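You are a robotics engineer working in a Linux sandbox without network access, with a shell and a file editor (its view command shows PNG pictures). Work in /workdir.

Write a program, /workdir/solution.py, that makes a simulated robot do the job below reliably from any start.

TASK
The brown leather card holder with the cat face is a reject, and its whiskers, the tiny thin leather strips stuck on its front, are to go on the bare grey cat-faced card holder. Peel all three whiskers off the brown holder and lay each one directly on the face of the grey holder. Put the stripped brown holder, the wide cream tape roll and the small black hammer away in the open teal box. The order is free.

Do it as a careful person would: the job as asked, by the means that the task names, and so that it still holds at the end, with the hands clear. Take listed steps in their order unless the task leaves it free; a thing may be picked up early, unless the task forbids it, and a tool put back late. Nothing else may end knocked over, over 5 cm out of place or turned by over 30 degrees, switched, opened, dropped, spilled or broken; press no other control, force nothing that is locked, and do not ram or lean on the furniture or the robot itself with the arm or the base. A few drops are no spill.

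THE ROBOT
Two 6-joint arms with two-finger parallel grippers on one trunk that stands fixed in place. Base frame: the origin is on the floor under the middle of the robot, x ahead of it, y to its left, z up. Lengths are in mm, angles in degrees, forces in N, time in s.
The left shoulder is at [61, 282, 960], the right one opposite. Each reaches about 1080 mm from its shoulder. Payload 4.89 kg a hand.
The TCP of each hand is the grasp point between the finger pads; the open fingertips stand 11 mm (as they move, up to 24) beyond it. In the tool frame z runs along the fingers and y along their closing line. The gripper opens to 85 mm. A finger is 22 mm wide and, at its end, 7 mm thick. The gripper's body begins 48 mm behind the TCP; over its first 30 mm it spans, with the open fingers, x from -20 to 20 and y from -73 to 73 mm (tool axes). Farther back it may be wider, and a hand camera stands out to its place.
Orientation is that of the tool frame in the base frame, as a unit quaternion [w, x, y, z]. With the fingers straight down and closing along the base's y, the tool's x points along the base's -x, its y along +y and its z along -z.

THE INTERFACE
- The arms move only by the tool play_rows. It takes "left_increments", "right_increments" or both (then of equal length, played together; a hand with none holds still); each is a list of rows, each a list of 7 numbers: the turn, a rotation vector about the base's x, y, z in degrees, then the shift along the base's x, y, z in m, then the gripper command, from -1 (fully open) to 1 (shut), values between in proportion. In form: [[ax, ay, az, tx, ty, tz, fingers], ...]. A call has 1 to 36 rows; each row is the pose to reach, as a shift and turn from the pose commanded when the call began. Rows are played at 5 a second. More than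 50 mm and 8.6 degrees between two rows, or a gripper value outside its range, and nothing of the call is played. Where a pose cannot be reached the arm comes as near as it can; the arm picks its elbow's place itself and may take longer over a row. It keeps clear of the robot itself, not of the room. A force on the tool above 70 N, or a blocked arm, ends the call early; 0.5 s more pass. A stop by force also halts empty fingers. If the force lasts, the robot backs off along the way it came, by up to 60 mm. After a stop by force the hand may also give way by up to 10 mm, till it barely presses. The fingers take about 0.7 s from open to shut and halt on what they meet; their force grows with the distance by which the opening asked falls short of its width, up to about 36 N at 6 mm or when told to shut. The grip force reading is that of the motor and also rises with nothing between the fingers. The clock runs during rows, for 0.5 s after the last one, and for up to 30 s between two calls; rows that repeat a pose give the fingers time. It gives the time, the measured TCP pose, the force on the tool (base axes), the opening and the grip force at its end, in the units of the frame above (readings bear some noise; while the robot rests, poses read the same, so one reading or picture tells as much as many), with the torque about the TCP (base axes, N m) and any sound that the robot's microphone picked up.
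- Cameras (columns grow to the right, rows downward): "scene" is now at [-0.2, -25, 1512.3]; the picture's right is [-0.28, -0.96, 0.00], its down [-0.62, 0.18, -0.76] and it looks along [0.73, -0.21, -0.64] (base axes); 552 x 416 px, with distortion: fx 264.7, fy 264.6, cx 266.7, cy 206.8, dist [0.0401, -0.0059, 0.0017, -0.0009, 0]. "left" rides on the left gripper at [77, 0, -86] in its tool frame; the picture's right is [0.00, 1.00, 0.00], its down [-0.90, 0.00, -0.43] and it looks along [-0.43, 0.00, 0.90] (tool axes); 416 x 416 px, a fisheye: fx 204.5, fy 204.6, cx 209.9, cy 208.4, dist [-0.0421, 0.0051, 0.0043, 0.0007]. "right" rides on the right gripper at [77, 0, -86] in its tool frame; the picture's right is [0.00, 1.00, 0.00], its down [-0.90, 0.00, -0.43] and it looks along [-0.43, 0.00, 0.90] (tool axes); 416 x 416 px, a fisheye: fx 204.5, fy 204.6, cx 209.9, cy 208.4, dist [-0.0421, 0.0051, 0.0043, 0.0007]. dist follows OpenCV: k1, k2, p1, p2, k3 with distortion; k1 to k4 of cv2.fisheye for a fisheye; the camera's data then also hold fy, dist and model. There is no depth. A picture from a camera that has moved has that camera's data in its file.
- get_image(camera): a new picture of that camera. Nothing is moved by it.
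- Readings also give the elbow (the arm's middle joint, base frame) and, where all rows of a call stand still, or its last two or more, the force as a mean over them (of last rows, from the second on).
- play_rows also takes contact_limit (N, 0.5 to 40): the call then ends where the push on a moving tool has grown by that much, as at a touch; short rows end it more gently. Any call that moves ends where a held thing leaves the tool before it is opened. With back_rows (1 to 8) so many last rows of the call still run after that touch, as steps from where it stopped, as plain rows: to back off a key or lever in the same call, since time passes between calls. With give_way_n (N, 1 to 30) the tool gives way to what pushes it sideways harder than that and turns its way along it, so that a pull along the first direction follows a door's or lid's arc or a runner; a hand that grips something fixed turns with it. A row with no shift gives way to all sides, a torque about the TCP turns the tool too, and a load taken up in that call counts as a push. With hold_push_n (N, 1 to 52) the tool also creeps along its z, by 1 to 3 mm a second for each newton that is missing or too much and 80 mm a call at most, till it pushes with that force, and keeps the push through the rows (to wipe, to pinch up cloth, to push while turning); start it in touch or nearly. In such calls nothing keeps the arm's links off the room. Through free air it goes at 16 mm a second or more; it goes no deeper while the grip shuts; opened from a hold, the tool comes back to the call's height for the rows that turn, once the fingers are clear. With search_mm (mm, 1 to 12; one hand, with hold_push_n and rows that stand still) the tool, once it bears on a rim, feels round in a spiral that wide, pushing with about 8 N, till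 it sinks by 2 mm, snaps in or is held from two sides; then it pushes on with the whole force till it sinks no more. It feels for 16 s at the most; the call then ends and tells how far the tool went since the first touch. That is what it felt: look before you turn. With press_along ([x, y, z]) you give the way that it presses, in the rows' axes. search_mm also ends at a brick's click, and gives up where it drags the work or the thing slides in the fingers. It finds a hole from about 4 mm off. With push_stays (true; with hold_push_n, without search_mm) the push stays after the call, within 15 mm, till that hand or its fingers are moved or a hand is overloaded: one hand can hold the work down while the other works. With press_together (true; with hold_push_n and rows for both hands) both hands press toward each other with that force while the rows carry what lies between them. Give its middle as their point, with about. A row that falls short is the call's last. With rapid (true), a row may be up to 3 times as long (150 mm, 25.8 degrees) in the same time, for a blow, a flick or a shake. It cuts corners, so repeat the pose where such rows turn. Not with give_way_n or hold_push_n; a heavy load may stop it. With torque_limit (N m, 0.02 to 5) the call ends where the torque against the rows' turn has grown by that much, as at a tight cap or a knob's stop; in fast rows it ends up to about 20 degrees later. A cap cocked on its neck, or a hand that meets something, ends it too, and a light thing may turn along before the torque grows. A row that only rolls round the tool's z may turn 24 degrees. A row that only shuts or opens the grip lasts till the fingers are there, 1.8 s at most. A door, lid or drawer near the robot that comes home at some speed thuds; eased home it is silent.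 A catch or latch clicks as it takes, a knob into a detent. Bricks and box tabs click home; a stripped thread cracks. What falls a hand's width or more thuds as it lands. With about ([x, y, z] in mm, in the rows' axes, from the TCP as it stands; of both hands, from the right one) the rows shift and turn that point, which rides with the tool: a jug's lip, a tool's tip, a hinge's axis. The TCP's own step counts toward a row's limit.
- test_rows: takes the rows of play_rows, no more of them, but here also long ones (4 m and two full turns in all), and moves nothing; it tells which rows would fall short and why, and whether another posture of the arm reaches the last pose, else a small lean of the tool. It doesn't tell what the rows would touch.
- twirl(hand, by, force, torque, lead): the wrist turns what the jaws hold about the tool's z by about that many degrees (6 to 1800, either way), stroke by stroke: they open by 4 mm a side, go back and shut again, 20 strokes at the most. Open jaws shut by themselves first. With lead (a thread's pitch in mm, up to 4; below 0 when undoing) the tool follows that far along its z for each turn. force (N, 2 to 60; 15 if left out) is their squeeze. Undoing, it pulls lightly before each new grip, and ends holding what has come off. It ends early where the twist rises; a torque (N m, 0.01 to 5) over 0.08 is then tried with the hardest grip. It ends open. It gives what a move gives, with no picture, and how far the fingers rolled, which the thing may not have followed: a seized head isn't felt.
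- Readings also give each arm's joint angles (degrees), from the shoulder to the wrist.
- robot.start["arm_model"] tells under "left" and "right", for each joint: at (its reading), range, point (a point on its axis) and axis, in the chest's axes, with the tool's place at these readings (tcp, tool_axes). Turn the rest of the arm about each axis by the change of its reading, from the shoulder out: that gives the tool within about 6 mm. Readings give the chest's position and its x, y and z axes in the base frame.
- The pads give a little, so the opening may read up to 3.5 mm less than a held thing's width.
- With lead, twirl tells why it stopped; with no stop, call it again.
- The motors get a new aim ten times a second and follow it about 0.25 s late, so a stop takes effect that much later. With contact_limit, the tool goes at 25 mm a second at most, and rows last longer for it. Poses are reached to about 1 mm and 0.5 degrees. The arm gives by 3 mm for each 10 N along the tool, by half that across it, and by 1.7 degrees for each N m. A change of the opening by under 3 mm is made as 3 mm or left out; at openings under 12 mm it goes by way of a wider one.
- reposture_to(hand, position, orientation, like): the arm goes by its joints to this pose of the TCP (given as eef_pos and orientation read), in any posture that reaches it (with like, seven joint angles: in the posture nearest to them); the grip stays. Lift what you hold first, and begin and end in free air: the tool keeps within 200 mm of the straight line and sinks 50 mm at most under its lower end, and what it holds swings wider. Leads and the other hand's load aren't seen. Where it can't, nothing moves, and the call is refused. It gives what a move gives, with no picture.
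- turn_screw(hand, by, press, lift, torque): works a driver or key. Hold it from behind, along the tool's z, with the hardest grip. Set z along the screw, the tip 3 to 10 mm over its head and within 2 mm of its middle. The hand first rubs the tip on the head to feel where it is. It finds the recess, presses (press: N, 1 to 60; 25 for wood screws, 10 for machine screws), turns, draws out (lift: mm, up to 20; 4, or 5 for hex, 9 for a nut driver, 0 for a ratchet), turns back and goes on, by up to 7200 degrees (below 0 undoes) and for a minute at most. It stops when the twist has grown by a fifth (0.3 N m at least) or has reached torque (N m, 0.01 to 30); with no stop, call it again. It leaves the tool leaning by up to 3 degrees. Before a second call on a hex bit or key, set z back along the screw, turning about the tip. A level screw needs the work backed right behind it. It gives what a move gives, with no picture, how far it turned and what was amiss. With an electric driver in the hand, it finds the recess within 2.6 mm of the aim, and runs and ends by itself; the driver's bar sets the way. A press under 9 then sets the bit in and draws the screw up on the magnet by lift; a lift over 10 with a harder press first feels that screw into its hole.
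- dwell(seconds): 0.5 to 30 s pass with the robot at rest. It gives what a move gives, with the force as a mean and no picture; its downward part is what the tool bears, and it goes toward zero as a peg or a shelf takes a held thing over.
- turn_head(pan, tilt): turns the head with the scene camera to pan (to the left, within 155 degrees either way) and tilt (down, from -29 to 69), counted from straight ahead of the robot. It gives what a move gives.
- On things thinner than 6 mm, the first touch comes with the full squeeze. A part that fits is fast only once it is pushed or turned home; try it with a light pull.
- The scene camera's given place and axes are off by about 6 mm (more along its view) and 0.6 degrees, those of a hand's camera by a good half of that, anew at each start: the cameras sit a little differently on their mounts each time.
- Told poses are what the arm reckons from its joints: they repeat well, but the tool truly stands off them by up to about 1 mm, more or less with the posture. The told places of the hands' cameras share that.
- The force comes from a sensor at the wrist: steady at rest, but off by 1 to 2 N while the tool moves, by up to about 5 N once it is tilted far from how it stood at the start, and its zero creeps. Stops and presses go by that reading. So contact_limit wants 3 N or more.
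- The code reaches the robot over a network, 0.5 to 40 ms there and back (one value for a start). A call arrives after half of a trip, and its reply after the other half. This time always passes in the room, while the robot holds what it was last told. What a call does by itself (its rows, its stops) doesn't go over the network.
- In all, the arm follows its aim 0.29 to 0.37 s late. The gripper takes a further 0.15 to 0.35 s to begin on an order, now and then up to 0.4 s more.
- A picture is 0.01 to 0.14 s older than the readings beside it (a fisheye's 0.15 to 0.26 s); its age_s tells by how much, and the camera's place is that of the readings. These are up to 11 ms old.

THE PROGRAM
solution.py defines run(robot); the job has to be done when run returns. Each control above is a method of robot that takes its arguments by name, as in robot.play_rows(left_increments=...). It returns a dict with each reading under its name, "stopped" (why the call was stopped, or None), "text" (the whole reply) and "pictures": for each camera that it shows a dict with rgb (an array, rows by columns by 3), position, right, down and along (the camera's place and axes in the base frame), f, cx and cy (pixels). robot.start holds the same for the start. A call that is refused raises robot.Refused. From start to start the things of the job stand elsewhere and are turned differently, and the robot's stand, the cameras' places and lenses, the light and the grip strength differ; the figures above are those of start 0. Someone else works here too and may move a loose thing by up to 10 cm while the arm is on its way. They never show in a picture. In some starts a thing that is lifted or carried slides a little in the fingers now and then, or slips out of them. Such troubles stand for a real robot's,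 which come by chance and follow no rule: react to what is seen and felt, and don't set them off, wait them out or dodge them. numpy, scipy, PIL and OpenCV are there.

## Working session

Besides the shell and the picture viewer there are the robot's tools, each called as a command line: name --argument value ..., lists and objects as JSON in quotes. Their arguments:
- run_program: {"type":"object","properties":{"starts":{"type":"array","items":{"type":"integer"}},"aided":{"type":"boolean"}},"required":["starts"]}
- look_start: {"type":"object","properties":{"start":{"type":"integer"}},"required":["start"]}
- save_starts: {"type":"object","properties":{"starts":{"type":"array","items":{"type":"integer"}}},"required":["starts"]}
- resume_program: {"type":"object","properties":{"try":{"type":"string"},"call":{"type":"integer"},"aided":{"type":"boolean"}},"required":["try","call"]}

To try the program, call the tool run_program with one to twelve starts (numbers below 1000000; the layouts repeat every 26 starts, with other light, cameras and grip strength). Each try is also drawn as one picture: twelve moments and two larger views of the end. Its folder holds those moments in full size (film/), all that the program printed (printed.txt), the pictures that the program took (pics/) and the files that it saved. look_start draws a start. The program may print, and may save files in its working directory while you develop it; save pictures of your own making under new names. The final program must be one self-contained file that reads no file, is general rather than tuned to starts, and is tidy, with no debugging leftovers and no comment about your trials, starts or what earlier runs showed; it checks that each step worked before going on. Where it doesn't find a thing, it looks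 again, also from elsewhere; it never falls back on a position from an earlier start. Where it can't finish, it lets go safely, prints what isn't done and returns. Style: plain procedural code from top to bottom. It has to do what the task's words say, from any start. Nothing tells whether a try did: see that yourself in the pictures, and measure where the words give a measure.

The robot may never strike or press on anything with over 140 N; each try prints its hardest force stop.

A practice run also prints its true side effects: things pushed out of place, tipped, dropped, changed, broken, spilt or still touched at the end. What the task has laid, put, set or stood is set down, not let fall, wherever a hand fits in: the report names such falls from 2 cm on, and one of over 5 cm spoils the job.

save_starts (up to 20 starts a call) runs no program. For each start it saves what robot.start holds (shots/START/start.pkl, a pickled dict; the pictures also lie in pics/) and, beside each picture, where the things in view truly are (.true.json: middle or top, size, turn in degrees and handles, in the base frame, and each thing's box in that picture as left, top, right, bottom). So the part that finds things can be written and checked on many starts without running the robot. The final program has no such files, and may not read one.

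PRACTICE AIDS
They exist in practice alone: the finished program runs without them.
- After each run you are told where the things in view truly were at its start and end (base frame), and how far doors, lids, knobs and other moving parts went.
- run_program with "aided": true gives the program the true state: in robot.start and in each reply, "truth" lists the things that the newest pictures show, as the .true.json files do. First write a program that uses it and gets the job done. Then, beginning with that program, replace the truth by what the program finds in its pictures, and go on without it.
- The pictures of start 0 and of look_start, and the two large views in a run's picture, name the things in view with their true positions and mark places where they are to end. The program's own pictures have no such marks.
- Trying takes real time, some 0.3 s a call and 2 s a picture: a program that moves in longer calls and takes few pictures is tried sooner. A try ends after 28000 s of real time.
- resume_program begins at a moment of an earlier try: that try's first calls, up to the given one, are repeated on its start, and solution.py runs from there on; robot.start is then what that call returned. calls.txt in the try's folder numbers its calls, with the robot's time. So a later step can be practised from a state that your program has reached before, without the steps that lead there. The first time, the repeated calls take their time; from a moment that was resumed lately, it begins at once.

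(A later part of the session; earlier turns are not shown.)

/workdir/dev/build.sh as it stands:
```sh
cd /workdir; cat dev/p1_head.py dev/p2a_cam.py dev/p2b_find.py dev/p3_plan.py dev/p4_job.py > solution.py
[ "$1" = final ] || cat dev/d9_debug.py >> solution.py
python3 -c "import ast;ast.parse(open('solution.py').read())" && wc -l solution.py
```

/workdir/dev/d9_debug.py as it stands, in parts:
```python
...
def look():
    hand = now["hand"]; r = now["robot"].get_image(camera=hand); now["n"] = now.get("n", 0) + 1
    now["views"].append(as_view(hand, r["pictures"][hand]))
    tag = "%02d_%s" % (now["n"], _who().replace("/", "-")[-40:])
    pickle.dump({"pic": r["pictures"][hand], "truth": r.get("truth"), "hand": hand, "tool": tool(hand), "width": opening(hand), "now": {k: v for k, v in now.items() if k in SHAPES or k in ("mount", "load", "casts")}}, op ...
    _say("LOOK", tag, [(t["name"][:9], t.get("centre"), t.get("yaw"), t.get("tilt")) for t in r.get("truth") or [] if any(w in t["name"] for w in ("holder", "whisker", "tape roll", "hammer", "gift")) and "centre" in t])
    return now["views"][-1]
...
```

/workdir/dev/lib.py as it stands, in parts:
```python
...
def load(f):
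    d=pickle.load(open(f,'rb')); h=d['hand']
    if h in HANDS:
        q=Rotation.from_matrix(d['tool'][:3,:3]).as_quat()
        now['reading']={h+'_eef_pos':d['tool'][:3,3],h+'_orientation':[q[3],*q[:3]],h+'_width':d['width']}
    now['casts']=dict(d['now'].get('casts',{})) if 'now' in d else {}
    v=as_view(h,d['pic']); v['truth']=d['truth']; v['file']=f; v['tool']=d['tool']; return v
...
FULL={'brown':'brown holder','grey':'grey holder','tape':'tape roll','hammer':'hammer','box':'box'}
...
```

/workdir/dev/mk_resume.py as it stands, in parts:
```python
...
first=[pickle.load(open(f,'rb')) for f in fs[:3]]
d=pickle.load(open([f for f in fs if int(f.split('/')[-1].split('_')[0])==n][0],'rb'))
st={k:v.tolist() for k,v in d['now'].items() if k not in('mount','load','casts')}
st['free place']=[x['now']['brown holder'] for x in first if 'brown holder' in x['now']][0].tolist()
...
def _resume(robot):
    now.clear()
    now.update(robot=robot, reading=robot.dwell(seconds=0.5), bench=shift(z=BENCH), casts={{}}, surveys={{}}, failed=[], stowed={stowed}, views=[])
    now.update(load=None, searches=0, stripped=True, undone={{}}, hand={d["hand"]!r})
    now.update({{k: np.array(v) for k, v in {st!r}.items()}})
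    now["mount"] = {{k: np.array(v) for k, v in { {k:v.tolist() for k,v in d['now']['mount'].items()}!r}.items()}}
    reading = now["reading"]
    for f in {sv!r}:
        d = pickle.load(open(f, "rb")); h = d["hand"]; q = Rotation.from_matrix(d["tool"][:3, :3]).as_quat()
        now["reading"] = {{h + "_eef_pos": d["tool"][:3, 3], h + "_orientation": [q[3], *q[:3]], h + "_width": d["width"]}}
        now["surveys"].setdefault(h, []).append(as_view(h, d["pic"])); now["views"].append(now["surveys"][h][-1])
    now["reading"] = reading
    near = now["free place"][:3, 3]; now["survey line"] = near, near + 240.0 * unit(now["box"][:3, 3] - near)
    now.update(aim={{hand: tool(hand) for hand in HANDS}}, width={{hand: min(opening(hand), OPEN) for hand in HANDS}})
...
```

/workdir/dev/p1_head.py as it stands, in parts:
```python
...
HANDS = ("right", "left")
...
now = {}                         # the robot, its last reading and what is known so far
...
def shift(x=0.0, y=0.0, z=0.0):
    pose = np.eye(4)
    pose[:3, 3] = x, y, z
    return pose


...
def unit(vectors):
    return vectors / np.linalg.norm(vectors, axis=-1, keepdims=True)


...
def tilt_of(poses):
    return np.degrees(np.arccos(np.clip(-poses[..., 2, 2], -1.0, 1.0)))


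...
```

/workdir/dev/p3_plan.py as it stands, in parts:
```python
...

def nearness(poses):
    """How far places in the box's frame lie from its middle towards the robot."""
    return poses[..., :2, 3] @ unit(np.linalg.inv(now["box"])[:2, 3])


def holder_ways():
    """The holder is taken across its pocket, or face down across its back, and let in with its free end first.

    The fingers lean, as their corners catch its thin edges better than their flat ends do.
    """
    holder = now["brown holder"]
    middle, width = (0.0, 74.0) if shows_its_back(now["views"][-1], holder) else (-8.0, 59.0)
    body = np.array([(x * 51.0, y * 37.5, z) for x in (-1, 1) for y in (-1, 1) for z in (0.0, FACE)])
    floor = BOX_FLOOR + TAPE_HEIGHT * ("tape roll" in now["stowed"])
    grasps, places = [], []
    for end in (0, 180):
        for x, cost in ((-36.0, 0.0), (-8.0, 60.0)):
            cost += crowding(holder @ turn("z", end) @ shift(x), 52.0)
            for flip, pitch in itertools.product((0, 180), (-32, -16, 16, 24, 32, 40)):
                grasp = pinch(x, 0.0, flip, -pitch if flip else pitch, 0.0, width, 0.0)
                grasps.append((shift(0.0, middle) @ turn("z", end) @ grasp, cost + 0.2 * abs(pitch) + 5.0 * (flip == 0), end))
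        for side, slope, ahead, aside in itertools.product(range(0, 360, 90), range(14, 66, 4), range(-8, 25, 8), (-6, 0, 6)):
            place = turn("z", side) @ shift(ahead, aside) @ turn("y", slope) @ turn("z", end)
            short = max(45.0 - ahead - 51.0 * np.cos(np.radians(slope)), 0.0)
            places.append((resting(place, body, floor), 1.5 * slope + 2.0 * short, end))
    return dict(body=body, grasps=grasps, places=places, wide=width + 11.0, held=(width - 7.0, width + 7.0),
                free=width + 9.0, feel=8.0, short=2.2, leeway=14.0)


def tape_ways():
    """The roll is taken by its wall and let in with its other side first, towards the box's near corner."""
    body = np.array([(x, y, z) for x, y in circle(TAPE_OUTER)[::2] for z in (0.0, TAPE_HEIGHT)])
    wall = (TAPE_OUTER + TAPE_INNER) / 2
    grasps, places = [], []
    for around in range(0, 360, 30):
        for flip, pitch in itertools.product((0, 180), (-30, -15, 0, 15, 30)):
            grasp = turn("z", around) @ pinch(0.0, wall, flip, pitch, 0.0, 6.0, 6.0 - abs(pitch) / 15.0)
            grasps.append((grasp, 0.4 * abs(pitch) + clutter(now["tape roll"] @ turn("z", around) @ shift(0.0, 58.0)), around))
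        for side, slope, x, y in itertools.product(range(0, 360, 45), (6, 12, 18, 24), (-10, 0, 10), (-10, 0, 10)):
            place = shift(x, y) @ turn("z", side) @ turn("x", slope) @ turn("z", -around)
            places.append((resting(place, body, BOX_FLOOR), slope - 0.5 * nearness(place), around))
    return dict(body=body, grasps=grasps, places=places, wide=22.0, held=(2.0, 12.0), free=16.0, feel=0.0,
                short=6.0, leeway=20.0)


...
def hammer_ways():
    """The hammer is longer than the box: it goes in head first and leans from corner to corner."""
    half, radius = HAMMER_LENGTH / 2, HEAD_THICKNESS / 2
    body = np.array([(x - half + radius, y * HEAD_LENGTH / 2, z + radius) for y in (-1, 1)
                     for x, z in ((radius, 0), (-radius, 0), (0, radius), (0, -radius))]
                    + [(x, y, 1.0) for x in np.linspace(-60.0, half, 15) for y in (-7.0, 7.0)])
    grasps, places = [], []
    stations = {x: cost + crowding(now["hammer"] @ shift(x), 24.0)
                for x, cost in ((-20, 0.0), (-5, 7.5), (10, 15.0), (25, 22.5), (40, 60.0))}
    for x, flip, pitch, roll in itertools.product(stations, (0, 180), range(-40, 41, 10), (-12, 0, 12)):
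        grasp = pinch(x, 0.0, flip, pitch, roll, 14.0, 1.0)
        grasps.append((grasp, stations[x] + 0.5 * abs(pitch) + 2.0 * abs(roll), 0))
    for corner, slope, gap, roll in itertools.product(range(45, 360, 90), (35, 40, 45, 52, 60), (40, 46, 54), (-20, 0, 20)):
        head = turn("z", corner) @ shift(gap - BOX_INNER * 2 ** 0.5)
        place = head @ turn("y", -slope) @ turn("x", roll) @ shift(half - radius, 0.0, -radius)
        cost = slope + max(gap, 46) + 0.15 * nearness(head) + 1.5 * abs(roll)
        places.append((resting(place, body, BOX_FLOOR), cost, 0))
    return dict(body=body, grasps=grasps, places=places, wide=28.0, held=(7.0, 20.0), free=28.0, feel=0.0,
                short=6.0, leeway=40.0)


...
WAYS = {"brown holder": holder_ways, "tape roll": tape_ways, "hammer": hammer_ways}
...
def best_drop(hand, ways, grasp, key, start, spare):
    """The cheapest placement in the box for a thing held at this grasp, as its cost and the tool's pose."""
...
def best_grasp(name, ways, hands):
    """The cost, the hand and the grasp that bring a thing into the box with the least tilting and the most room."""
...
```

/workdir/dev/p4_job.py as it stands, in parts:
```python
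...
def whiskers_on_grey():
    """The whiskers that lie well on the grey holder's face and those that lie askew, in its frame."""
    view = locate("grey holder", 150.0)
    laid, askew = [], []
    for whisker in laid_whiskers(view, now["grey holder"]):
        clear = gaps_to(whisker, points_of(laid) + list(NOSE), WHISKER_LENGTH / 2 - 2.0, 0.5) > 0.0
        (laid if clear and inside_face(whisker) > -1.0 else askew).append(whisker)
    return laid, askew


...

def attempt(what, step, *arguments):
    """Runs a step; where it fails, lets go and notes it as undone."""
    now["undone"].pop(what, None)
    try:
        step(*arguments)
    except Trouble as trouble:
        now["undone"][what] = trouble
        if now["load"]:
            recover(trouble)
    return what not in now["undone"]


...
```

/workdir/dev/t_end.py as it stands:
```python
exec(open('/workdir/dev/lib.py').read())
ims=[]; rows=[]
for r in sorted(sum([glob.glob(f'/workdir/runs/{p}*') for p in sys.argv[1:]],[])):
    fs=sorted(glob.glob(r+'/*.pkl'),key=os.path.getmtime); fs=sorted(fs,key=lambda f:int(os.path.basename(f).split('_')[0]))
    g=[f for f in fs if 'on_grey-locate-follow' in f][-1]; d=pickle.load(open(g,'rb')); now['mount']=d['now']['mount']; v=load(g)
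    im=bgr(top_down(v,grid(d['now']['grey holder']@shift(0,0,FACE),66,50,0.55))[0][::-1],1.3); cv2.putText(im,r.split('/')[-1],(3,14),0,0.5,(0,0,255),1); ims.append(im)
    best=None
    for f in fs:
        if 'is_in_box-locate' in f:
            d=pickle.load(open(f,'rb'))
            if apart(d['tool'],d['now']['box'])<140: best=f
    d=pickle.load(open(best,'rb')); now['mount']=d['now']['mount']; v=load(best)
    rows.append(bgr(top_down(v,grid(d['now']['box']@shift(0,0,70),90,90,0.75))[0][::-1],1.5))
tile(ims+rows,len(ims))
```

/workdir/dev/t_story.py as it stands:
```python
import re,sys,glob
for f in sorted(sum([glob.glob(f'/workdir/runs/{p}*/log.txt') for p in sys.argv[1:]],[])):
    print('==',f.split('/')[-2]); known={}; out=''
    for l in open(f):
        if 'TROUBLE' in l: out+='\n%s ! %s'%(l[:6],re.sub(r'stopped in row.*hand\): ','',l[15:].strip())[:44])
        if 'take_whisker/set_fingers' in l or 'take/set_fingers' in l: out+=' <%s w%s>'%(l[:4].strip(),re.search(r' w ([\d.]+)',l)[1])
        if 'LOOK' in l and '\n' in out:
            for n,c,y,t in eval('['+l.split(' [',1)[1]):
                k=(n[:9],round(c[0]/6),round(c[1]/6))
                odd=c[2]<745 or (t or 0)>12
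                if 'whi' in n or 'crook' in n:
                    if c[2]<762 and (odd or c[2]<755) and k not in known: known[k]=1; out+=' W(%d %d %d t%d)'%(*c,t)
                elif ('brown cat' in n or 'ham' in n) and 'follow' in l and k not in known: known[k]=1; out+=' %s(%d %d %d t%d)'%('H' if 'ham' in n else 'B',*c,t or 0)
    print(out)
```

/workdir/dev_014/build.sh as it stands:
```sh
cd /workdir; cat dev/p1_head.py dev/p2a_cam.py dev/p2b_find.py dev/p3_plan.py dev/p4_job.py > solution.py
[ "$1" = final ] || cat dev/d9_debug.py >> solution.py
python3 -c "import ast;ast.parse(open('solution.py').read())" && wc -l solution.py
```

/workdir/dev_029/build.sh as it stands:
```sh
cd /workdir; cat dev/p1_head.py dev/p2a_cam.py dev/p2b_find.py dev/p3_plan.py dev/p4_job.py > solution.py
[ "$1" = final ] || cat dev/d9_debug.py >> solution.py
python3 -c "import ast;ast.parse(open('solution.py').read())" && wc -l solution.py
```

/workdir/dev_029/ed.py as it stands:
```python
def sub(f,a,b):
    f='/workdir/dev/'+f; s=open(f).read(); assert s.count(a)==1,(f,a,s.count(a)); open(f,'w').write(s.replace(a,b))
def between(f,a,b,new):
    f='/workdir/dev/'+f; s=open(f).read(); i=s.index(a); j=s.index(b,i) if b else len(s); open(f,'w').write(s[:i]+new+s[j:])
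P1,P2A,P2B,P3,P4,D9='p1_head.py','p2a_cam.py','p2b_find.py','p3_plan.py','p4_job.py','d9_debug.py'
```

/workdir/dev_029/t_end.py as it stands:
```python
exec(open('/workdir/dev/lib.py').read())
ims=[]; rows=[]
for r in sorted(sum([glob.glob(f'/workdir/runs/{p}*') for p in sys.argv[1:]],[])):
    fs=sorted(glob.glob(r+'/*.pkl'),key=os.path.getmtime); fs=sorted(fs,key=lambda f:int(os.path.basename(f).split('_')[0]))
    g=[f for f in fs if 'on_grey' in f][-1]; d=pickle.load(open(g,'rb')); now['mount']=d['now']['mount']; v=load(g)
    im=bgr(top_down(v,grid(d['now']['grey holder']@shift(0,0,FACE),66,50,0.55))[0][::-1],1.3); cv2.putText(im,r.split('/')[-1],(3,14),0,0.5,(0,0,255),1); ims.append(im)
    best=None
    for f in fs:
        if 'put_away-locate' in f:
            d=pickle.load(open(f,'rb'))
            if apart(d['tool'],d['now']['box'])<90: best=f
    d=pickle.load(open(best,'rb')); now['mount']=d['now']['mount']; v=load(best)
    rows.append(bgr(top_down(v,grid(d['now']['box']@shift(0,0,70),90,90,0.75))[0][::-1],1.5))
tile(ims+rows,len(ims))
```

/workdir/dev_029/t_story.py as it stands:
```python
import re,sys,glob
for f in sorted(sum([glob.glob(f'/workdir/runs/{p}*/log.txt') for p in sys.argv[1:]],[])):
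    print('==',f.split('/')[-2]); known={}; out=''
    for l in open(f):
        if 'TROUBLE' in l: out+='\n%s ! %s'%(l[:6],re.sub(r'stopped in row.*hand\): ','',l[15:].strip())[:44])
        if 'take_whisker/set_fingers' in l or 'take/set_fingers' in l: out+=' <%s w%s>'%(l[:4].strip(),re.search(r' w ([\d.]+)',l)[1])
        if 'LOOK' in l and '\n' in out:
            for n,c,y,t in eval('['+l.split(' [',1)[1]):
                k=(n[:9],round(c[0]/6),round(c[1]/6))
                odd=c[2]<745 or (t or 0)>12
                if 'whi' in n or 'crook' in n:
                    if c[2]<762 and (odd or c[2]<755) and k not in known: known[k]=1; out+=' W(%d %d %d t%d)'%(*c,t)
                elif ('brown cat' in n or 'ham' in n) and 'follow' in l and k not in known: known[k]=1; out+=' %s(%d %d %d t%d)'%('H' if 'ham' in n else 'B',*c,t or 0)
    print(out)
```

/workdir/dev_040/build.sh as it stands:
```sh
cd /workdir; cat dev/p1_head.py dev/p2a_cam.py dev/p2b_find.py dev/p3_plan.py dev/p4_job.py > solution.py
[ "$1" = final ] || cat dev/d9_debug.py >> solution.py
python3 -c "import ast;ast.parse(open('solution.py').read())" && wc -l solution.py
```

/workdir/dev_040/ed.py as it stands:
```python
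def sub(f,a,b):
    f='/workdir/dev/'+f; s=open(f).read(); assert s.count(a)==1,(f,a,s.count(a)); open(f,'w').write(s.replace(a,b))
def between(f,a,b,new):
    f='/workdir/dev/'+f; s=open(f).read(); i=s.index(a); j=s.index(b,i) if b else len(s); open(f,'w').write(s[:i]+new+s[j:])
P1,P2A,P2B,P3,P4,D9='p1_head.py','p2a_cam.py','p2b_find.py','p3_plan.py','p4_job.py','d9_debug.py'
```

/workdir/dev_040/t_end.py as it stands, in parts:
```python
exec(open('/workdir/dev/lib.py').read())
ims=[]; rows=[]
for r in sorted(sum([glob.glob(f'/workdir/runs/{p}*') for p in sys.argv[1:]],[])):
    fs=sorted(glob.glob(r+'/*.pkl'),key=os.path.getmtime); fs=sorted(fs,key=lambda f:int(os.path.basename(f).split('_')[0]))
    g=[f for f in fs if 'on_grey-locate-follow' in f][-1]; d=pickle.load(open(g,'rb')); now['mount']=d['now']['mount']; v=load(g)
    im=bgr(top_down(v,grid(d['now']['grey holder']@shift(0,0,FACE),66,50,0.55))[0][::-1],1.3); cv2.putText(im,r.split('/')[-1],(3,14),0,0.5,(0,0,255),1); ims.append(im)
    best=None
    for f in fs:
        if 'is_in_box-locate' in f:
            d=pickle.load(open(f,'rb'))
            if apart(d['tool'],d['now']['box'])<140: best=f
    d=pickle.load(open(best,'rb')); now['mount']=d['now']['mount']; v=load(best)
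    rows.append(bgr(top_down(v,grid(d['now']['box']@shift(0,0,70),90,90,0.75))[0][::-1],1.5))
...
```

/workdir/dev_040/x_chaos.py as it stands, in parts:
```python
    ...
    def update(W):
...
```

```bash
cd /workdir && python3 dev/t_story.py 042; python3 dev/t_end.py 042
```

```text
== 042_start63
 <161 w26.1> <188 w26.1> <214 w26.1>
== 042_start64
 <154 w25.9> <180 w25.9> <205 w25.9>
== 042_start65
 <151 w25.9> <176 w25.9> <201 w25.9>
== 042_start66
 <117 w26.0> <143 w26.0> <168 w26.0>
== 042_start67
 <125 w26.1> <152 w26.1> <177 w26.1>
== 042_start68
 <156 w25.9> <182 w25.9> <211 w25.9>
```

View /workdir/v.png

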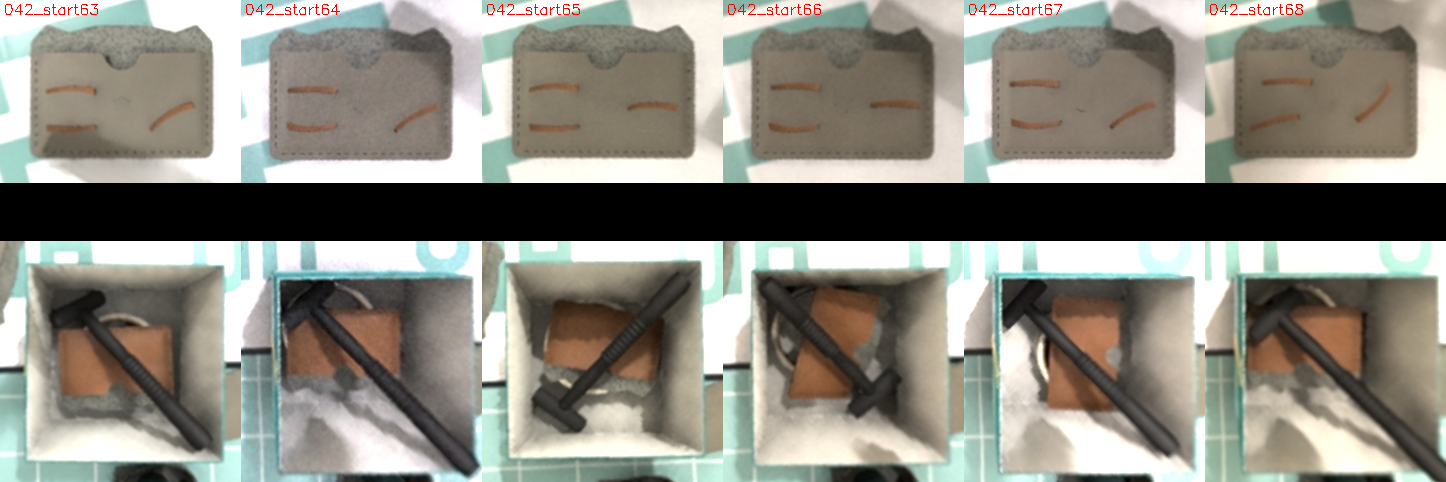

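```bash
cd /workdir && python3 - <<'E'
exec(open('dev/ed.py').read())
between(P3,'def nearness(poses):','def holder_ways','''def cornered(place):
    """How far a place in the box's frame lies from its middle towards the corner kept for the hammer's head."""
    return place[:2, 3] @ now["corner"]


''')
sub(P3,'1.5 * slope + 2.0 * short, end))','1.5 * slope + 2.0 * short + 0.4 * cornered(place), end))')
sub(P3,'''with its other side first, towards the box's near corner."""''','''with its other side first."""''')
sub(P3,'slope - 0.5 * nearness(place), around))','slope + 0.8 * cornered(place), around))')
sub(P3,'+ 0.15 * nearness(head) + 1.5','- 0.3 * cornered(head) + 1.5')
sub(P4,'''def attempt(what, step''','''def keep_a_corner():
    """Notes the corner of the box that suits the hammer's head, so that the other things leave its floor free."""
    try:
        locate("hammer")
        ways = hammer_ways()
        _, hand, grasp, key = best_grasp("hammer", ways, HANDS)
    except Trouble as trouble:
        print("No corner is kept for the hammer:", trouble)
        return
    drop = best_drop(hand, ways, grasp, key, now["hammer"] @ grasp, 6.0)[1]
    if drop is not None:
        now["corner"] = -unit((np.linalg.inv(now["box"]) @ drop @ np.linalg.inv(grasp))[:2, 0])


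def attempt(what, step''')
sub(P4,'''    locate("grey holder", 150.0)
    picks =''','''    keep_a_corner()
    locate("grey holder", 150.0)
    picks =''')
sub(P4,'now.update(load=None, searches=0,','now.update(load=None, corner=np.zeros(2), searches=0,')
s=open('dev/mk_resume.py').read().replace("now.update(load=None, searches=0,","now.update(load=None, corner=np.zeros(2), searches=0,").replace("not in('mount','load','casts')","not in('mount','load','casts')")
open('dev/mk_resume.py','w').write(s)
sub(D9,'("mount", "load", "casts")','("mount", "load", "casts", "corner")')
E
cat > dev/t_all.py <<'E'
exec(open('/workdir/dev/lib.py').read())
from multiprocessing import Pool
L=pickle.load(open('/workdir/dev/layouts.pk','rb'))
clutter=lambda p:0.0
locate=lambda n:0
top_down=lambda v,p,l:(np.zeros(p.shape),np.ones(p.shape[:-1],bool))
def one(k):
    if 'box' not in L[k]: L[k]['box']=L[k]['brown']@np.linalg.inv(L[7]['brown'])@L[7]['box']
    for n in WAYS: now.pop(n,None)
    now.update({FULL[n]:p for n,p in L[k].items()}); now.update(views=[0],failed=[],hand='right',stowed=[],corner=np.zeros(2)); now['free place']=now['brown holder']
    if 'hammer' in now: keep_a_corner()
    out='%2d %s'%(k,np.sign(now['corner']).astype(int))
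    for name in ('tape roll','brown holder','hammer'):
        if name not in now: continue
        t0=time.time(); w=WAYS[name]()
        try:
            c,h,g,key=best_grasp(name,w,HANDS); _,d=best_drop(h,w,g,key,now[name]@g,6.0); o=np.linalg.inv(now['box'])@d@np.linalg.inv(g)
            out+=' %s%s %3.0f t%2.0f/%2.0f s%2.0f c%3.0f'%(name[0],h[0],c,tilt_of(g),tilt_of(d),180-tilt_of(o),cornered(o@shift(-71.5*(name=='hammer'))))
        except Trouble: out+=' none'
        out+=' |'; now['stowed'].append(name)
    return out
with Pool(2) as p: print('\n'.join(p.map(one,[k for k in sorted(L) if len(sys.argv)==1 or str(k) in sys.argv[1:]],1)))
E
time python3 dev/t_all.py
```

```text
 0 [-1 -1] tl  27 t 0/24 s24 c-14 | br  53 t32/ 6 s26 c -4 | hr 110 t30/10 s40 c 36 |
 1 [-1  1] tr   9 t 0/12 s12 c-14 | br  46 t24/ 2 s22 c -1 | hr  99 t30/10 s40 c 36 |
 2 [-1  1] tr   9 t 0/12 s12 c-14 | br  46 t24/ 2 s22 c -1 | hr  99 t30/10 s40 c 36 |
 3 [1 1] tr   9 t 0/12 s12 c-14 | br  46 t24/ 2 s22 c -1 | hr  99 t30/10 s40 c 36 |
 4 [-1 -1] tr  21 t 0/18 s18 c -0 | br  47 t32/10 s22 c-10 | hr 106 t30/10 s40 c 36 |
 5 [ 1 -1] tr  34 t15/28 s24 c -7 | br  60 t32/10 s22 c  4 | hr 116 t 0/45 s45 c 36 |
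 6 [-1 -1] tr  27 t 0/24 s24 c-14 | br  53 t32/ 6 s26 c -4 | hr 107 t30/10 s40 c 36 |
 7 [-1  1] tr   9 t 0/12 s12 c-14 | br  46 t24/ 2 s22 c -1 | hr 102 t40/ 0 s40 c 36 |
 8 [-1  1] tr   9 t 0/12 s12 c-14 | br  46 t24/ 2 s22 c -1 | hr  99 t30/10 s40 c 36 |
 9 [-1  1] tr   9 t 0/12 s12 c-14 | br  46 t24/ 2 s22 c -1 | hr  99 t30/10 s40 c 36 |
10 [-1 -1] tl  19 t 0/12 s12 c-14 | br  50 t24/ 2 s22 c-10 | hr 112 t30/10 s40 c 36 |
11 [-1 -1] tr  29 t15/23 s18 c-14 | br  57 t32/10 s22 c -4 | hr 135 t12/46 s45 c 36 |
12 [-1 -1] tl  27 t 0/24 s24 c-14 | br  52 t32/ 6 s26 c -4 | hr 100 t30/10 s40 c 36 |
13 [ 1 -1] tl  19 t 0/12 s12 c-14 | bl  54 t24/ 2 s22 c -4 | hr 149 t16/51 s40 c 36 |
14 [-1  1] tr   9 t 0/12 s12 c-14 | br  46 t24/ 2 s22 c -1 | hr  99 t30/10 s40 c 36 |
15 [-1 -1] tr  21 t 0/18 s18 c -0 | br  47 t32/10 s22 c-10 | hr 101 t30/10 s40 c 36 |
16 [-1 -1] tl  19 t 0/12 s12 c-14 | br  50 t24/ 2 s22 c-10 | hr 102 t30/10 s40 c 36 |
17 [-1 -1] tl  19 t 0/12 s12 c-14 | br  50 t24/ 2 s22 c-10 | hr 105 t 0/40 s40 c 42 |
18 [-1 -1] tl  27 t 0/24 s24 c-14 | br  52 t32/ 6 s26 c -4 | hr 100 t30/10 s40 c 36 |
19 [-1 -1] tl  19 t 0/12 s12 c-14 | bl  53 t24/ 2 s22 c-10 | hr 114 t20/20 s40 c 42 |
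20 [-1 -1] tr  83 t30/38 s24 c -7 | br  91 t16/34 s50 c  7 | hr 147 t20/40 s60 c 34 |
21 [ 1 -1] tr   9 t 0/12 s12 c-14 | br  43 t24/ 2 s22 c-10 | hr  99 t30/10 s40 c 36 |
22 [-1 -1] tl  27 t 0/24 s24 c-14 | bl  55 t32/ 6 s26 c -4 | hr 117 t10/30 s40 c 36 |
23 [-1 -1] tr  29 t15/23 s18 c-14 | br  57 t32/10 s22 c -4 | hr 115 t10/55 s45 c 36 |
24 [1 1] tr   9 t 0/12 s12 c-14 | br  46 t24/ 2 s22 c -1 | hr 101 t40/ 5 s45 c 36 |
25 [-1 -1] tr  21 t 0/18 s18 c  0 | br  43 t24/ 2 s22 c-10 | hr 111 t30/10 s40 c 36 |
real	1m28.911s
user	2m47.310s
sys	0m1.533s
```

```bash
cd /workdir && sh dev/build.sh
```

```text
1634 solution.py
```

run_program --starts '[69,70,72,84,90,94]'

```text
start 69: the program ran to its end; ended at 665 s after 327 calls; force stops 0; side effects: none; picture: runs/043_start69/film.png
truly, at the start (base frame, mm): cat card holder middle [650.0, 57.0, 753.0], turned -59.0 degrees; brown cat holder middle [538.0, 185.0, 753.0], turned -45.0 degrees; double-sided tape roll middle [703.0, 214.0, 762.0], turned -45.0 degrees; small hammer middle [818.0, -136.0, 758.0], turned -5.0 degrees; folded faux leather middle [626.0, 444.0, 758.0], its own corners [[494.0, 364.0, 761.0], [376.0, 470.0, 754.0], [593.0, 687.0, 755.0], [590.0, 689.0, 761.0]], 59% lying open; folded leather liner sheet middle [614.0, 449.0, 759.0], its own corners [[375.0, 475.0, 758.0], [377.0, 471.0, 757.0], [593.0, 687.0, 757.0], [591.0, 689.0, 759.0]], 52% lying open; faux leather sheet middle [624.0, 448.0, 753.0], its own corners [[391.0, 479.0, 753.0], [651.0, 207.0, 753.0], [858.0, 422.0, 753.0], [596.0, 684.0, 753.0]], 100% lying open; faux leather sheet middle [625.0, 447.0, 751.0], its own corners [[392.0, 480.0, 751.0], [651.0, 203.0, 751.0], [859.0, 420.0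, 751.0], [596.0, 684.0, 751.0]], 100% lying open; leather offcut middle [431.0, 320.0, 751.0], turned -45.0 degrees
truly, at the end (base frame, mm): cat card holder middle [650.0, 57.0, 753.0], turned -59.0 degrees; brown cat holder middle [766.0, 145.0, 792.0], turned -139.0 degrees; gift box top [796.0, 102.0, 754.0], turned -47.0 degrees; double-sided tape roll middle [821.0, 102.0, 763.0], turned -81.0 degrees; small hammer middle [811.0, 95.0, 804.0], turned 4.0 degrees; folded leather liner sheet middle [614.0, 449.0, 758.0], its own corners [[375.0, 475.0, 758.0], [377.0, 471.0, 757.0], [593.0, 687.0, 757.0], [591.0, 689.0, 759.0]], 52% lying open; folded faux leather middle [626.0, 444.0, 758.0], its own corners [[494.0, 364.0, 761.0], [376.0, 470.0, 754.0], [593.0, 687.0, 755.0], [590.0, 689.0, 761.0]], 59% lying open; faux leather sheet middle [624.0, 448.0, 753.0], its own corners [[391.0, 479.0, 753.0], [651.0, 207.0, 753.0], [858.0, 422.0, 753.0], [596.0, 684.0, 753.0]], 100% lying open; faux leather sheet middle [625.0, 447.0, 751.0], its own corners [[392.0, 480.0, 751.0], [651.0, 203.0, 751.0], [859.0, 420.0, 751.0], [596.0, 684.0, 751.0]], 100% lying open; leather offcut middle [386.0, 351.0, 751.0], turned -45.0 degrees
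truly, parts that move: table drawer slides from 0 (shut) to 280 (open) mm: 0 at the start, 0 to 0 on the way, 0 at the end
Trying again: stopped in row 18 (right hand): the held thing left the tool; the commanded pose is now the measured one
Trying again: the hammer did not get down into the box: stopped in row 8 (right hand): the force on the tool changed by as much as was asked; the commanded pose now lies on the row's line, as far along as the tool got
Trying again: the hammer did not get down into the box: stopped in row 8 (right hand): the force on the tool changed by as much as was asked; the commanded pose now lies on the row's line, as far along as the tool got
Trying again: the hammer did not get down into the box: stopped in row 8 (right hand): the force on the tool changed by as much as was asked; the commanded pose now lies on the row's line, as far along as the tool got
Trying again: the hammer did not get down into the box: stopped in row 8 (right hand): the force on the tool changed by as much as was asked; the commanded pose now lies on the row's line, as far along as the tool got
Trying again: stopped in row 6 (right hand): the held thing left the tool; the commanded pose is now the measured one
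Trying again: the hammer did not get down into the box: stopped in row 8 (right hand): the force on the tool changed by as much as was asked; the commanded pose now lies on the row's line, as far along as the tool got
Trying again: the hammer did not get down into the box: stopped in row 8 (right hand): the force on the tool changed by as much as was asked; the commanded pose now lies on the row's line, as far along as the tool got
Trying again: the hammer did not get down into the box: stopped in row 8 (right hand): the force on the tool changed by as much as was asked; the commanded pose now lies on the row's line, as far along as the tool got
Trying again: the hammer did not get down into the box: stopped in row 8 (right hand): the force on the tool changed by as much as was asked; the commanded pose now lies on the row's line, as far along as the tool got
end 665 s

start 70: the program ran to its end; ended at 385 s after 183 calls; force stops 0; side effects: none; picture: runs/043_start70/film.png
truly, at the start (base frame, mm): cat card holder middle [685.0, 22.0, 753.0], turned -59.0 degrees; brown cat holder middle [574.0, 150.0, 753.0], turned -45.0 degrees; double-sided tape roll middle [738.0, 178.0, 762.0], turned -45.0 degrees; small hammer middle [891.0, -159.0, 758.0], turned -77.0 degrees; leather offcut middle [463.0, 274.0, 752.0], turned -45.0 degrees; leather offcut middle [451.0, 256.0, 752.0], turned -45.0 degrees; leather offcut middle [447.0, 272.0, 752.0], turned -45.0 degrees; leather offcut middle [428.0, 258.0, 750.0], turned -45.0 degrees; leather offcut middle [410.0, 280.0, 751.0], turned -45.0 degrees; leather offcut middle [422.0, 315.0, 751.0], turned -45.0 degrees; thread wisp middle [389.0, 287.0, 750.0], turned -45.0 degrees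; tape liner scrap middle [390.0, 296.0, 752.0], turned -45.0 degrees; folded leather liner sheet middle [649.0, 413.0, 759.0], its own corners [[411.0, 439.0, 758.0], [413.0, 436.0, 757.0], [628.0, 651.0, 757.0], [626.0, 654.0, 759.0]], 52% lying open; folded faux leather middle [662.0, 408.0, 758.0], its own corners [[529.0, 328.0, 761.0], [411.0, 434.0, 754.0], [628.0, 651.0, 755.0], [626.0, 654.0, 761.0]], 59% lying open; faux leather sheet middle [659.0, 413.0, 753.0], its own corners [[427.0, 444.0, 753.0], [687.0, 171.0, 753.0], [893.0, 387.0, 753.0], [631.0, 648.0, 753.0]], 100% lying open; faux leather sheet middle [660.0, 411.0, 751.0], its own corners [[427.0, 444.0, 751.0], [686.0, 167.0, 751.0], [895.0, 385.0, 751.0], [631.0, 648.0, 751.0]], 100% lying open
truly, at the end (base frame, mm): cat card holder middle [686.0, 21.0, 753.0], turned -59.0 degrees; brown whisker middle [679.0, 42.0, 756.0], turned -60.0 degrees; brown whisker middle [693.0, -6.0, 756.0], turned 165.0 degrees; brown cat holder middle [846.0, 52.0, 790.0], turned -133.0 degrees; gift box top [838.0, 60.0, 754.0], turned -45.0 degrees; double-sided tape roll middle [865.0, 60.0, 763.0], turned -71.0 degrees; small hammer middle [846.0, 61.0, 800.0], turned 1.0 degrees; folded leather liner sheet middle [649.0, 413.0, 758.0], its own corners [[411.0, 439.0, 758.0], [413.0, 436.0, 757.0], [628.0, 651.0, 757.0], [626.0, 654.0, 759.0]], 52% lying open; folded faux leather middle [662.0, 408.0, 758.0], its own corners [[529.0, 328.0, 761.0], [411.0, 434.0, 754.0], [628.0, 651.0, 755.0], [626.0, 654.0, 761.0]], 59% lying open; faux leather sheet middle [659.0, 413.0, 753.0], its own corners [[427.0, 444.0, 753.0], [687.0, 171.0, 753.0], [893.0, 387.0, 753.0], [631.0, 648.0, 753.0]], 100% lying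 open; faux leather sheet middle [660.0, 411.0, 751.0], its own corners [[427.0, 444.0, 751.0], [686.0, 167.0, 751.0], [895.0, 385.0, 751.0], [631.0, 648.0, 751.0]], 100% lying open
truly, parts that move: table drawer slides from 0 (shut) to 280 (open) mm: 0 at the start, 0 to 0 on the way, 0 at the end
Trying again: stopped in row 10 (right hand): the held thing left the tool; the commanded pose is now the measured one
Trying again: stopped in row 6 (right hand): the held thing left the tool; the commanded pose is now the measured one
Trying again: the brown holder did not get down into the box: stopped in row 17 (right hand): the held thing left the tool; the commanded pose is now the measured one
end 385 s

start 72: the program ran to its end; ended at 362 s after 172 calls; force stops 0; side effects: none; picture: runs/043_start72/film.png
truly, at the start (base frame, mm): cat card holder middle [827.0, -49.0, 753.0], turned -59.0 degrees; brown cat holder middle [715.0, 79.0, 753.0], turned -45.0 degrees; double-sided tape roll middle [879.0, 108.0, 762.0], turned -45.0 degrees; small hammer middle [1040.0, -286.0, 758.0], turned -157.0 degrees; tape liner scrap middle [531.0, 225.0, 752.0], turned -45.0 degrees; leather offcut middle [552.0, 209.0, 751.0], turned -45.0 degrees; thread wisp middle [530.0, 216.0, 750.0], turned -45.0 degrees; leather offcut middle [569.0, 188.0, 750.0], turned -45.0 degrees; leather offcut middle [589.0, 201.0, 752.0], turned -45.0 degrees; leather offcut middle [604.0, 203.0, 752.0], turned -45.0 degrees; folded leather liner sheet middle [790.0, 343.0, 759.0], its own corners [[552.0, 368.0, 758.0], [554.0, 365.0, 757.0], [770.0, 581.0, 757.0], [767.0, 583.0, 759.0]], 52% lying open
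truly, at the end (base frame, mm): cat card holder middle [826.0, -49.0, 753.0], turned -59.0 degrees; brown cat holder middle [968.0, 3.0, 791.0], turned -125.0 degrees; gift box top [965.0, 2.0, 754.0], turned -133.0 degrees; double-sided tape roll middle [974.0, -15.0, 763.0], turned -28.0 degrees; small hammer middle [977.0, 8.0, 808.0], turned -6.0 degrees
truly, parts that move: table drawer slides from 0 (shut) to 280 (open) mm: 0 at the start, 0 to 0 on the way, 0 at the end
Trying again: stopped in row 16 (right hand): the held thing left the tool; the commanded pose is now the measured one
end 362 s

start 84: the program ran to its end; ended at 277 s after 129 calls; force stops 0; side effects: none; picture: runs/043_start84/film.png
truly, at the start (base frame, mm): cat card holder middle [756.0, -119.0, 753.0], turned -59.0 degrees; brown cat holder middle [645.0, 8.0, 753.0], turned -45.0 degrees; double-sided tape roll middle [809.0, 37.0, 762.0], turned -45.0 degrees; small hammer middle [986.0, -358.0, 758.0], turned -120.0 degrees; leather offcut middle [534.0, 132.0, 752.0], turned -45.0 degrees; leather offcut middle [518.0, 130.0, 752.0], turned -45.0 degrees; leather offcut middle [492.0, 174.0, 751.0], turned -45.0 degrees; leather offcut middle [522.0, 114.0, 752.0], turned -45.0 degrees; leather offcut middle [481.0, 138.0, 751.0], turned -45.0 degrees; tape liner scrap middle [461.0, 155.0, 752.0], turned -45.0 degrees; leather offcut middle [498.0, 117.0, 750.0], turned -45.0 degrees; thread wisp middle [459.0, 146.0, 750.0], turned -45.0 degrees; folded leather liner sheet middle [719.0, 272.0, 759.0], its own corners [[481.0, 298.0, 758.0], [483.0, 294.0, 757.0], [699.0, 510.0, 757.0], [696.0, 513.0, 759.0]], 52% lying open; folded faux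 leather middle [732.0, 267.0, 758.0], its own corners [[600.0, 187.0, 761.0], [482.0, 293.0, 754.0], [699.0, 510.0, 755.0], [696.0, 513.0, 761.0]], 59% lying open; faux leather sheet middle [730.0, 271.0, 753.0], its own corners [[497.0, 303.0, 753.0], [757.0, 30.0, 753.0], [964.0, 246.0, 753.0], [702.0, 507.0, 753.0]], 100% lying open; faux leather sheet middle [731.0, 270.0, 751.0], its own corners [[498.0, 303.0, 751.0], [757.0, 26.0, 751.0], [965.0, 244.0, 751.0], [702.0, 507.0, 751.0]], 100% lying open
truly, at the end (base frame, mm): cat card holder middle [756.0, -120.0, 753.0], turned -59.0 degrees; brown cat holder middle [910.0, -89.0, 786.0], turned -132.0 degrees; double-sided tape roll middle [934.0, -81.0, 763.0], turned 9.0 degrees; small hammer middle [917.0, -80.0, 800.0], turned -1.0 degrees
truly, parts that move: table drawer slides from 0 (shut) to 280 (open) mm: 0 at the start, 0 to 0 on the way, 0 at the end; rivet press lever turns from 0 (shut) to 55 (open) degrees: -0 at the start, -0 to -0 on the way, -0 at the end
end 277 s

start 90: the program ran to its end; ended at 319 s after 143 calls; force stops 0; side effects: none; picture: runs/043_start90/film.png
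truly, at the start (base frame, mm): cat card holder middle [685.0, 22.0, 753.0], turned -59.0 degrees; brown cat holder middle [574.0, 150.0, 753.0], turned -45.0 degrees; double-sided tape roll middle [738.0, 178.0, 762.0], turned -45.0 degrees; small hammer middle [835.0, -199.0, 758.0], turned -75.0 degrees; folded leather liner sheet middle [649.0, 413.0, 759.0], its own corners [[411.0, 439.0, 758.0], [413.0, 436.0, 757.0], [628.0, 651.0, 757.0], [626.0, 654.0, 759.0]], 52% lying open; folded faux leather middle [662.0, 408.0, 758.0], its own corners [[529.0, 328.0, 761.0], [411.0, 434.0, 754.0], [628.0, 651.0, 755.0], [626.0, 654.0, 761.0]], 59% lying open; faux leather sheet middle [659.0, 413.0, 753.0], its own corners [[427.0, 444.0, 753.0], [687.0, 171.0, 753.0], [893.0, 387.0, 753.0], [631.0, 648.0, 753.0]], 100% lying open; faux leather sheet middle [660.0, 411.0, 751.0], its own corners [[427.0, 444.0, 751.0], [686.0, 167.0, 751.0], [895.0, 385.0, 751.0], [631.0, 648.0, 751.0]], 100% lying open; leather offcut middle [466.0, 284.0, 751.0], turned -45.0 degrees; leather offcut middle [463.0, 274.0, 752.0], turned -45.0 degrees; leather offcut middle [447.0, 272.0, 752.0], turned -45.0 degrees; leather offcut middle [451.0, 256.0, 752.0], turned -45.0 degrees; leather offcut middle [422.0, 315.0, 751.0], turned -45.0 degrees; leather offcut middle [428.0, 258.0, 750.0], turned -45.0 degrees; leather offcut middle [410.0, 280.0, 751.0], turned -45.0 degrees; tape liner scrap middle [403.0, 284.0, 752.0], turned -44.0 degrees
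truly, at the end (base frame, mm): cat card holder middle [685.0, 22.0, 753.0], turned -59.0 degrees; brown whisker middle [672.0, 46.0, 756.0], turned -58.0 degrees; brown whisker middle [653.0, 34.0, 756.0], turned 120.0 degrees; brown cat holder middle [843.0, 50.0, 787.0], turned -133.0 degrees; gift box top [838.0, 60.0, 754.0], turned -45.0 degrees; double-sided tape roll middle [865.0, 60.0, 763.0], turned -74.0 degrees; small hammer middle [848.0, 60.0, 799.0], turned -1.0 degrees; folded leather liner sheet middle [649.0, 413.0, 758.0], its own corners [[411.0, 439.0, 758.0], [413.0, 436.0, 757.0], [628.0, 651.0, 757.0], [626.0, 654.0, 759.0]], 52% lying open; folded faux leather middle [662.0, 408.0, 758.0], its own corners [[529.0, 328.0, 761.0], [411.0, 434.0, 754.0], [628.0, 651.0, 755.0], [626.0, 654.0, 761.0]], 59% lying open; faux leather sheet middle [659.0, 413.0, 753.0], its own corners [[427.0, 444.0, 753.0], [687.0, 171.0, 753.0], [893.0, 387.0, 753.0], [631.0, 648.0, 753.0]], 100% lying open; faux leather sheet middle [660.0, 411.0, 751.0], its own corners [[427.0, 444.0, 751.0], [686.0, 167.0, 751.0], [895.0, 385.0, 751.0], [631.0, 648.0, 751.0]], 100% lying open
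truly, parts that move: table drawer slides from 0 (shut) to 280 (open) mm: 0 at the start, 0 to 0 on the way, 0 at the end
end 319 s

start 94: the program ran to its end; ended at 382 s after 175 calls; force stops 0; side effects: none; picture: runs/043_start94/film.png
truly, at the start (base frame, mm): cat card holder middle [650.0, 57.0, 753.0], turned -59.0 degrees; brown cat holder middle [538.0, 185.0, 753.0], turned -45.0 degrees; double-sided tape roll middle [703.0, 214.0, 762.0], turned -45.0 degrees; small hammer middle [824.0, -154.0, 758.0], turned -91.0 degrees; leather offcut middle [428.0, 309.0, 752.0], turned -45.0 degrees; leather offcut middle [416.0, 291.0, 752.0], turned -45.0 degrees; leather offcut middle [431.0, 320.0, 751.0], turned -45.0 degrees; leather offcut middle [412.0, 307.0, 752.0], turned -45.0 degrees; leather offcut middle [392.0, 294.0, 750.0], turned -45.0 degrees; leather sliver middle [378.0, 258.0, 750.0], turned -45.0 degrees; leather offcut middle [375.0, 315.0, 751.0], turned -45.0 degrees; tape liner scrap middle [368.0, 320.0, 752.0], turned -44.0 degrees; leather offcut middle [386.0, 351.0, 751.0], turned -45.0 degrees; tape liner scrap middle [361.0, 316.0, 752.0], turned -45.0 degrees; thread wisp middle [353.0, 322.0, 750.0], turned -45.0 degrees; tape liner scrap middle [355.0, 331.0, 752.0], turned -45.0 degrees
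truly, at the end (base frame, mm): cat card holder middle [649.0, 58.0, 753.0], turned -59.0 degrees; brown cat holder middle [789.0, 95.0, 781.0], turned -128.0 degrees; gift box top [801.0, 95.0, 754.0], turned -45.0 degrees; double-sided tape roll middle [829.0, 96.0, 763.0], turned -72.0 degrees; small hammer middle [810.0, 97.0, 803.0], turned -1.0 degrees; folded leather liner sheet middle [614.0, 449.0, 758.0], its own corners [[375.0, 475.0, 758.0], [377.0, 471.0, 757.0], [593.0, 687.0, 757.0], [591.0, 689.0, 759.0]], 52% lying open; folded faux leather middle [626.0, 444.0, 758.0], its own corners [[494.0, 364.0, 761.0], [376.0, 470.0, 754.0], [593.0, 687.0, 755.0], [590.0, 689.0, 761.0]], 59% lying open; faux leather sheet middle [624.0, 448.0, 753.0], its own corners [[391.0, 479.0, 753.0], [651.0, 207.0, 753.0], [858.0, 422.0, 753.0], [596.0, 684.0, 753.0]], 100% lying open; faux leather sheet middle [625.0, 447.0, 751.0], its own corners [[392.0, 480.0, 751.0], [651.0, 203.0, 751.0], [859.0, 420.0, 751.0], [596.0, 684.0, 751.0]], 100% lying open; leather offcut middle [386.0, 351.0, 751.0], turned -45.0 degrees
truly, parts that move: table drawer slides from 0 (shut) to 280 (open) mm: 0 at the start, 0 to 0 on the way, 0 at the end
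Trying again: stopped in row 5 (right hand): the held thing left the tool; the commanded pose is now the measured one
Trying again: stopped in row 19 (right hand): the held thing left the tool; the commanded pose is now the measured one
end 382 s
```

```bash
cd /workdir && python3 dev/t_story.py 043 | cut -c1-110; python3 dev/t_end.py 043
```

```text
== 043_start69
 <167 w26.0> <193 w26.0> <220 w26.0>
 259.6 ! the held thing left the tool; the commanded 
 324.9 ! the hammer did not get down into the box: th
 360.8 ! the hammer did not get down into the box: th
 395.8 ! the hammer did not get down into the box: th
 431.4 ! the hammer did not get down into the box: th
 462.4 ! the held thing left the tool; the commanded 
 492.1 ! the hammer did not get down into the box: th
 527.7 ! the hammer did not get down into the box: th
 562.0 ! the hammer did not get down into the box: th
 601.4 ! the hammer did not get down into the box: th
== 043_start70
 <166 w26.0> <192 w26.0> <219 w26.0>
 257.2 ! the held thing left the tool; the commanded 
 287.5 ! the held thing left the tool; the commanded 
 322.4 ! the brown holder did not get down into the b
== 043_start72
 <168 w26.1> <193 w26.1> <221 w26.1>
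 258.8 ! the held thing left the tool; the commanded 
== 043_start84
 <130 w26.0> <155 w26.0> <182 w26.0>
== 043_start90
 <167 w25.9> <194 w25.9> <220 w25.9>
== 043_start94
 <170 w25.8> <195 w25.8>
 199.6 ! the held thing left the tool; the commanded  <242 w25.8> <275 w25.8>
 313.1 ! the held thing left the tool; the commanded 
```

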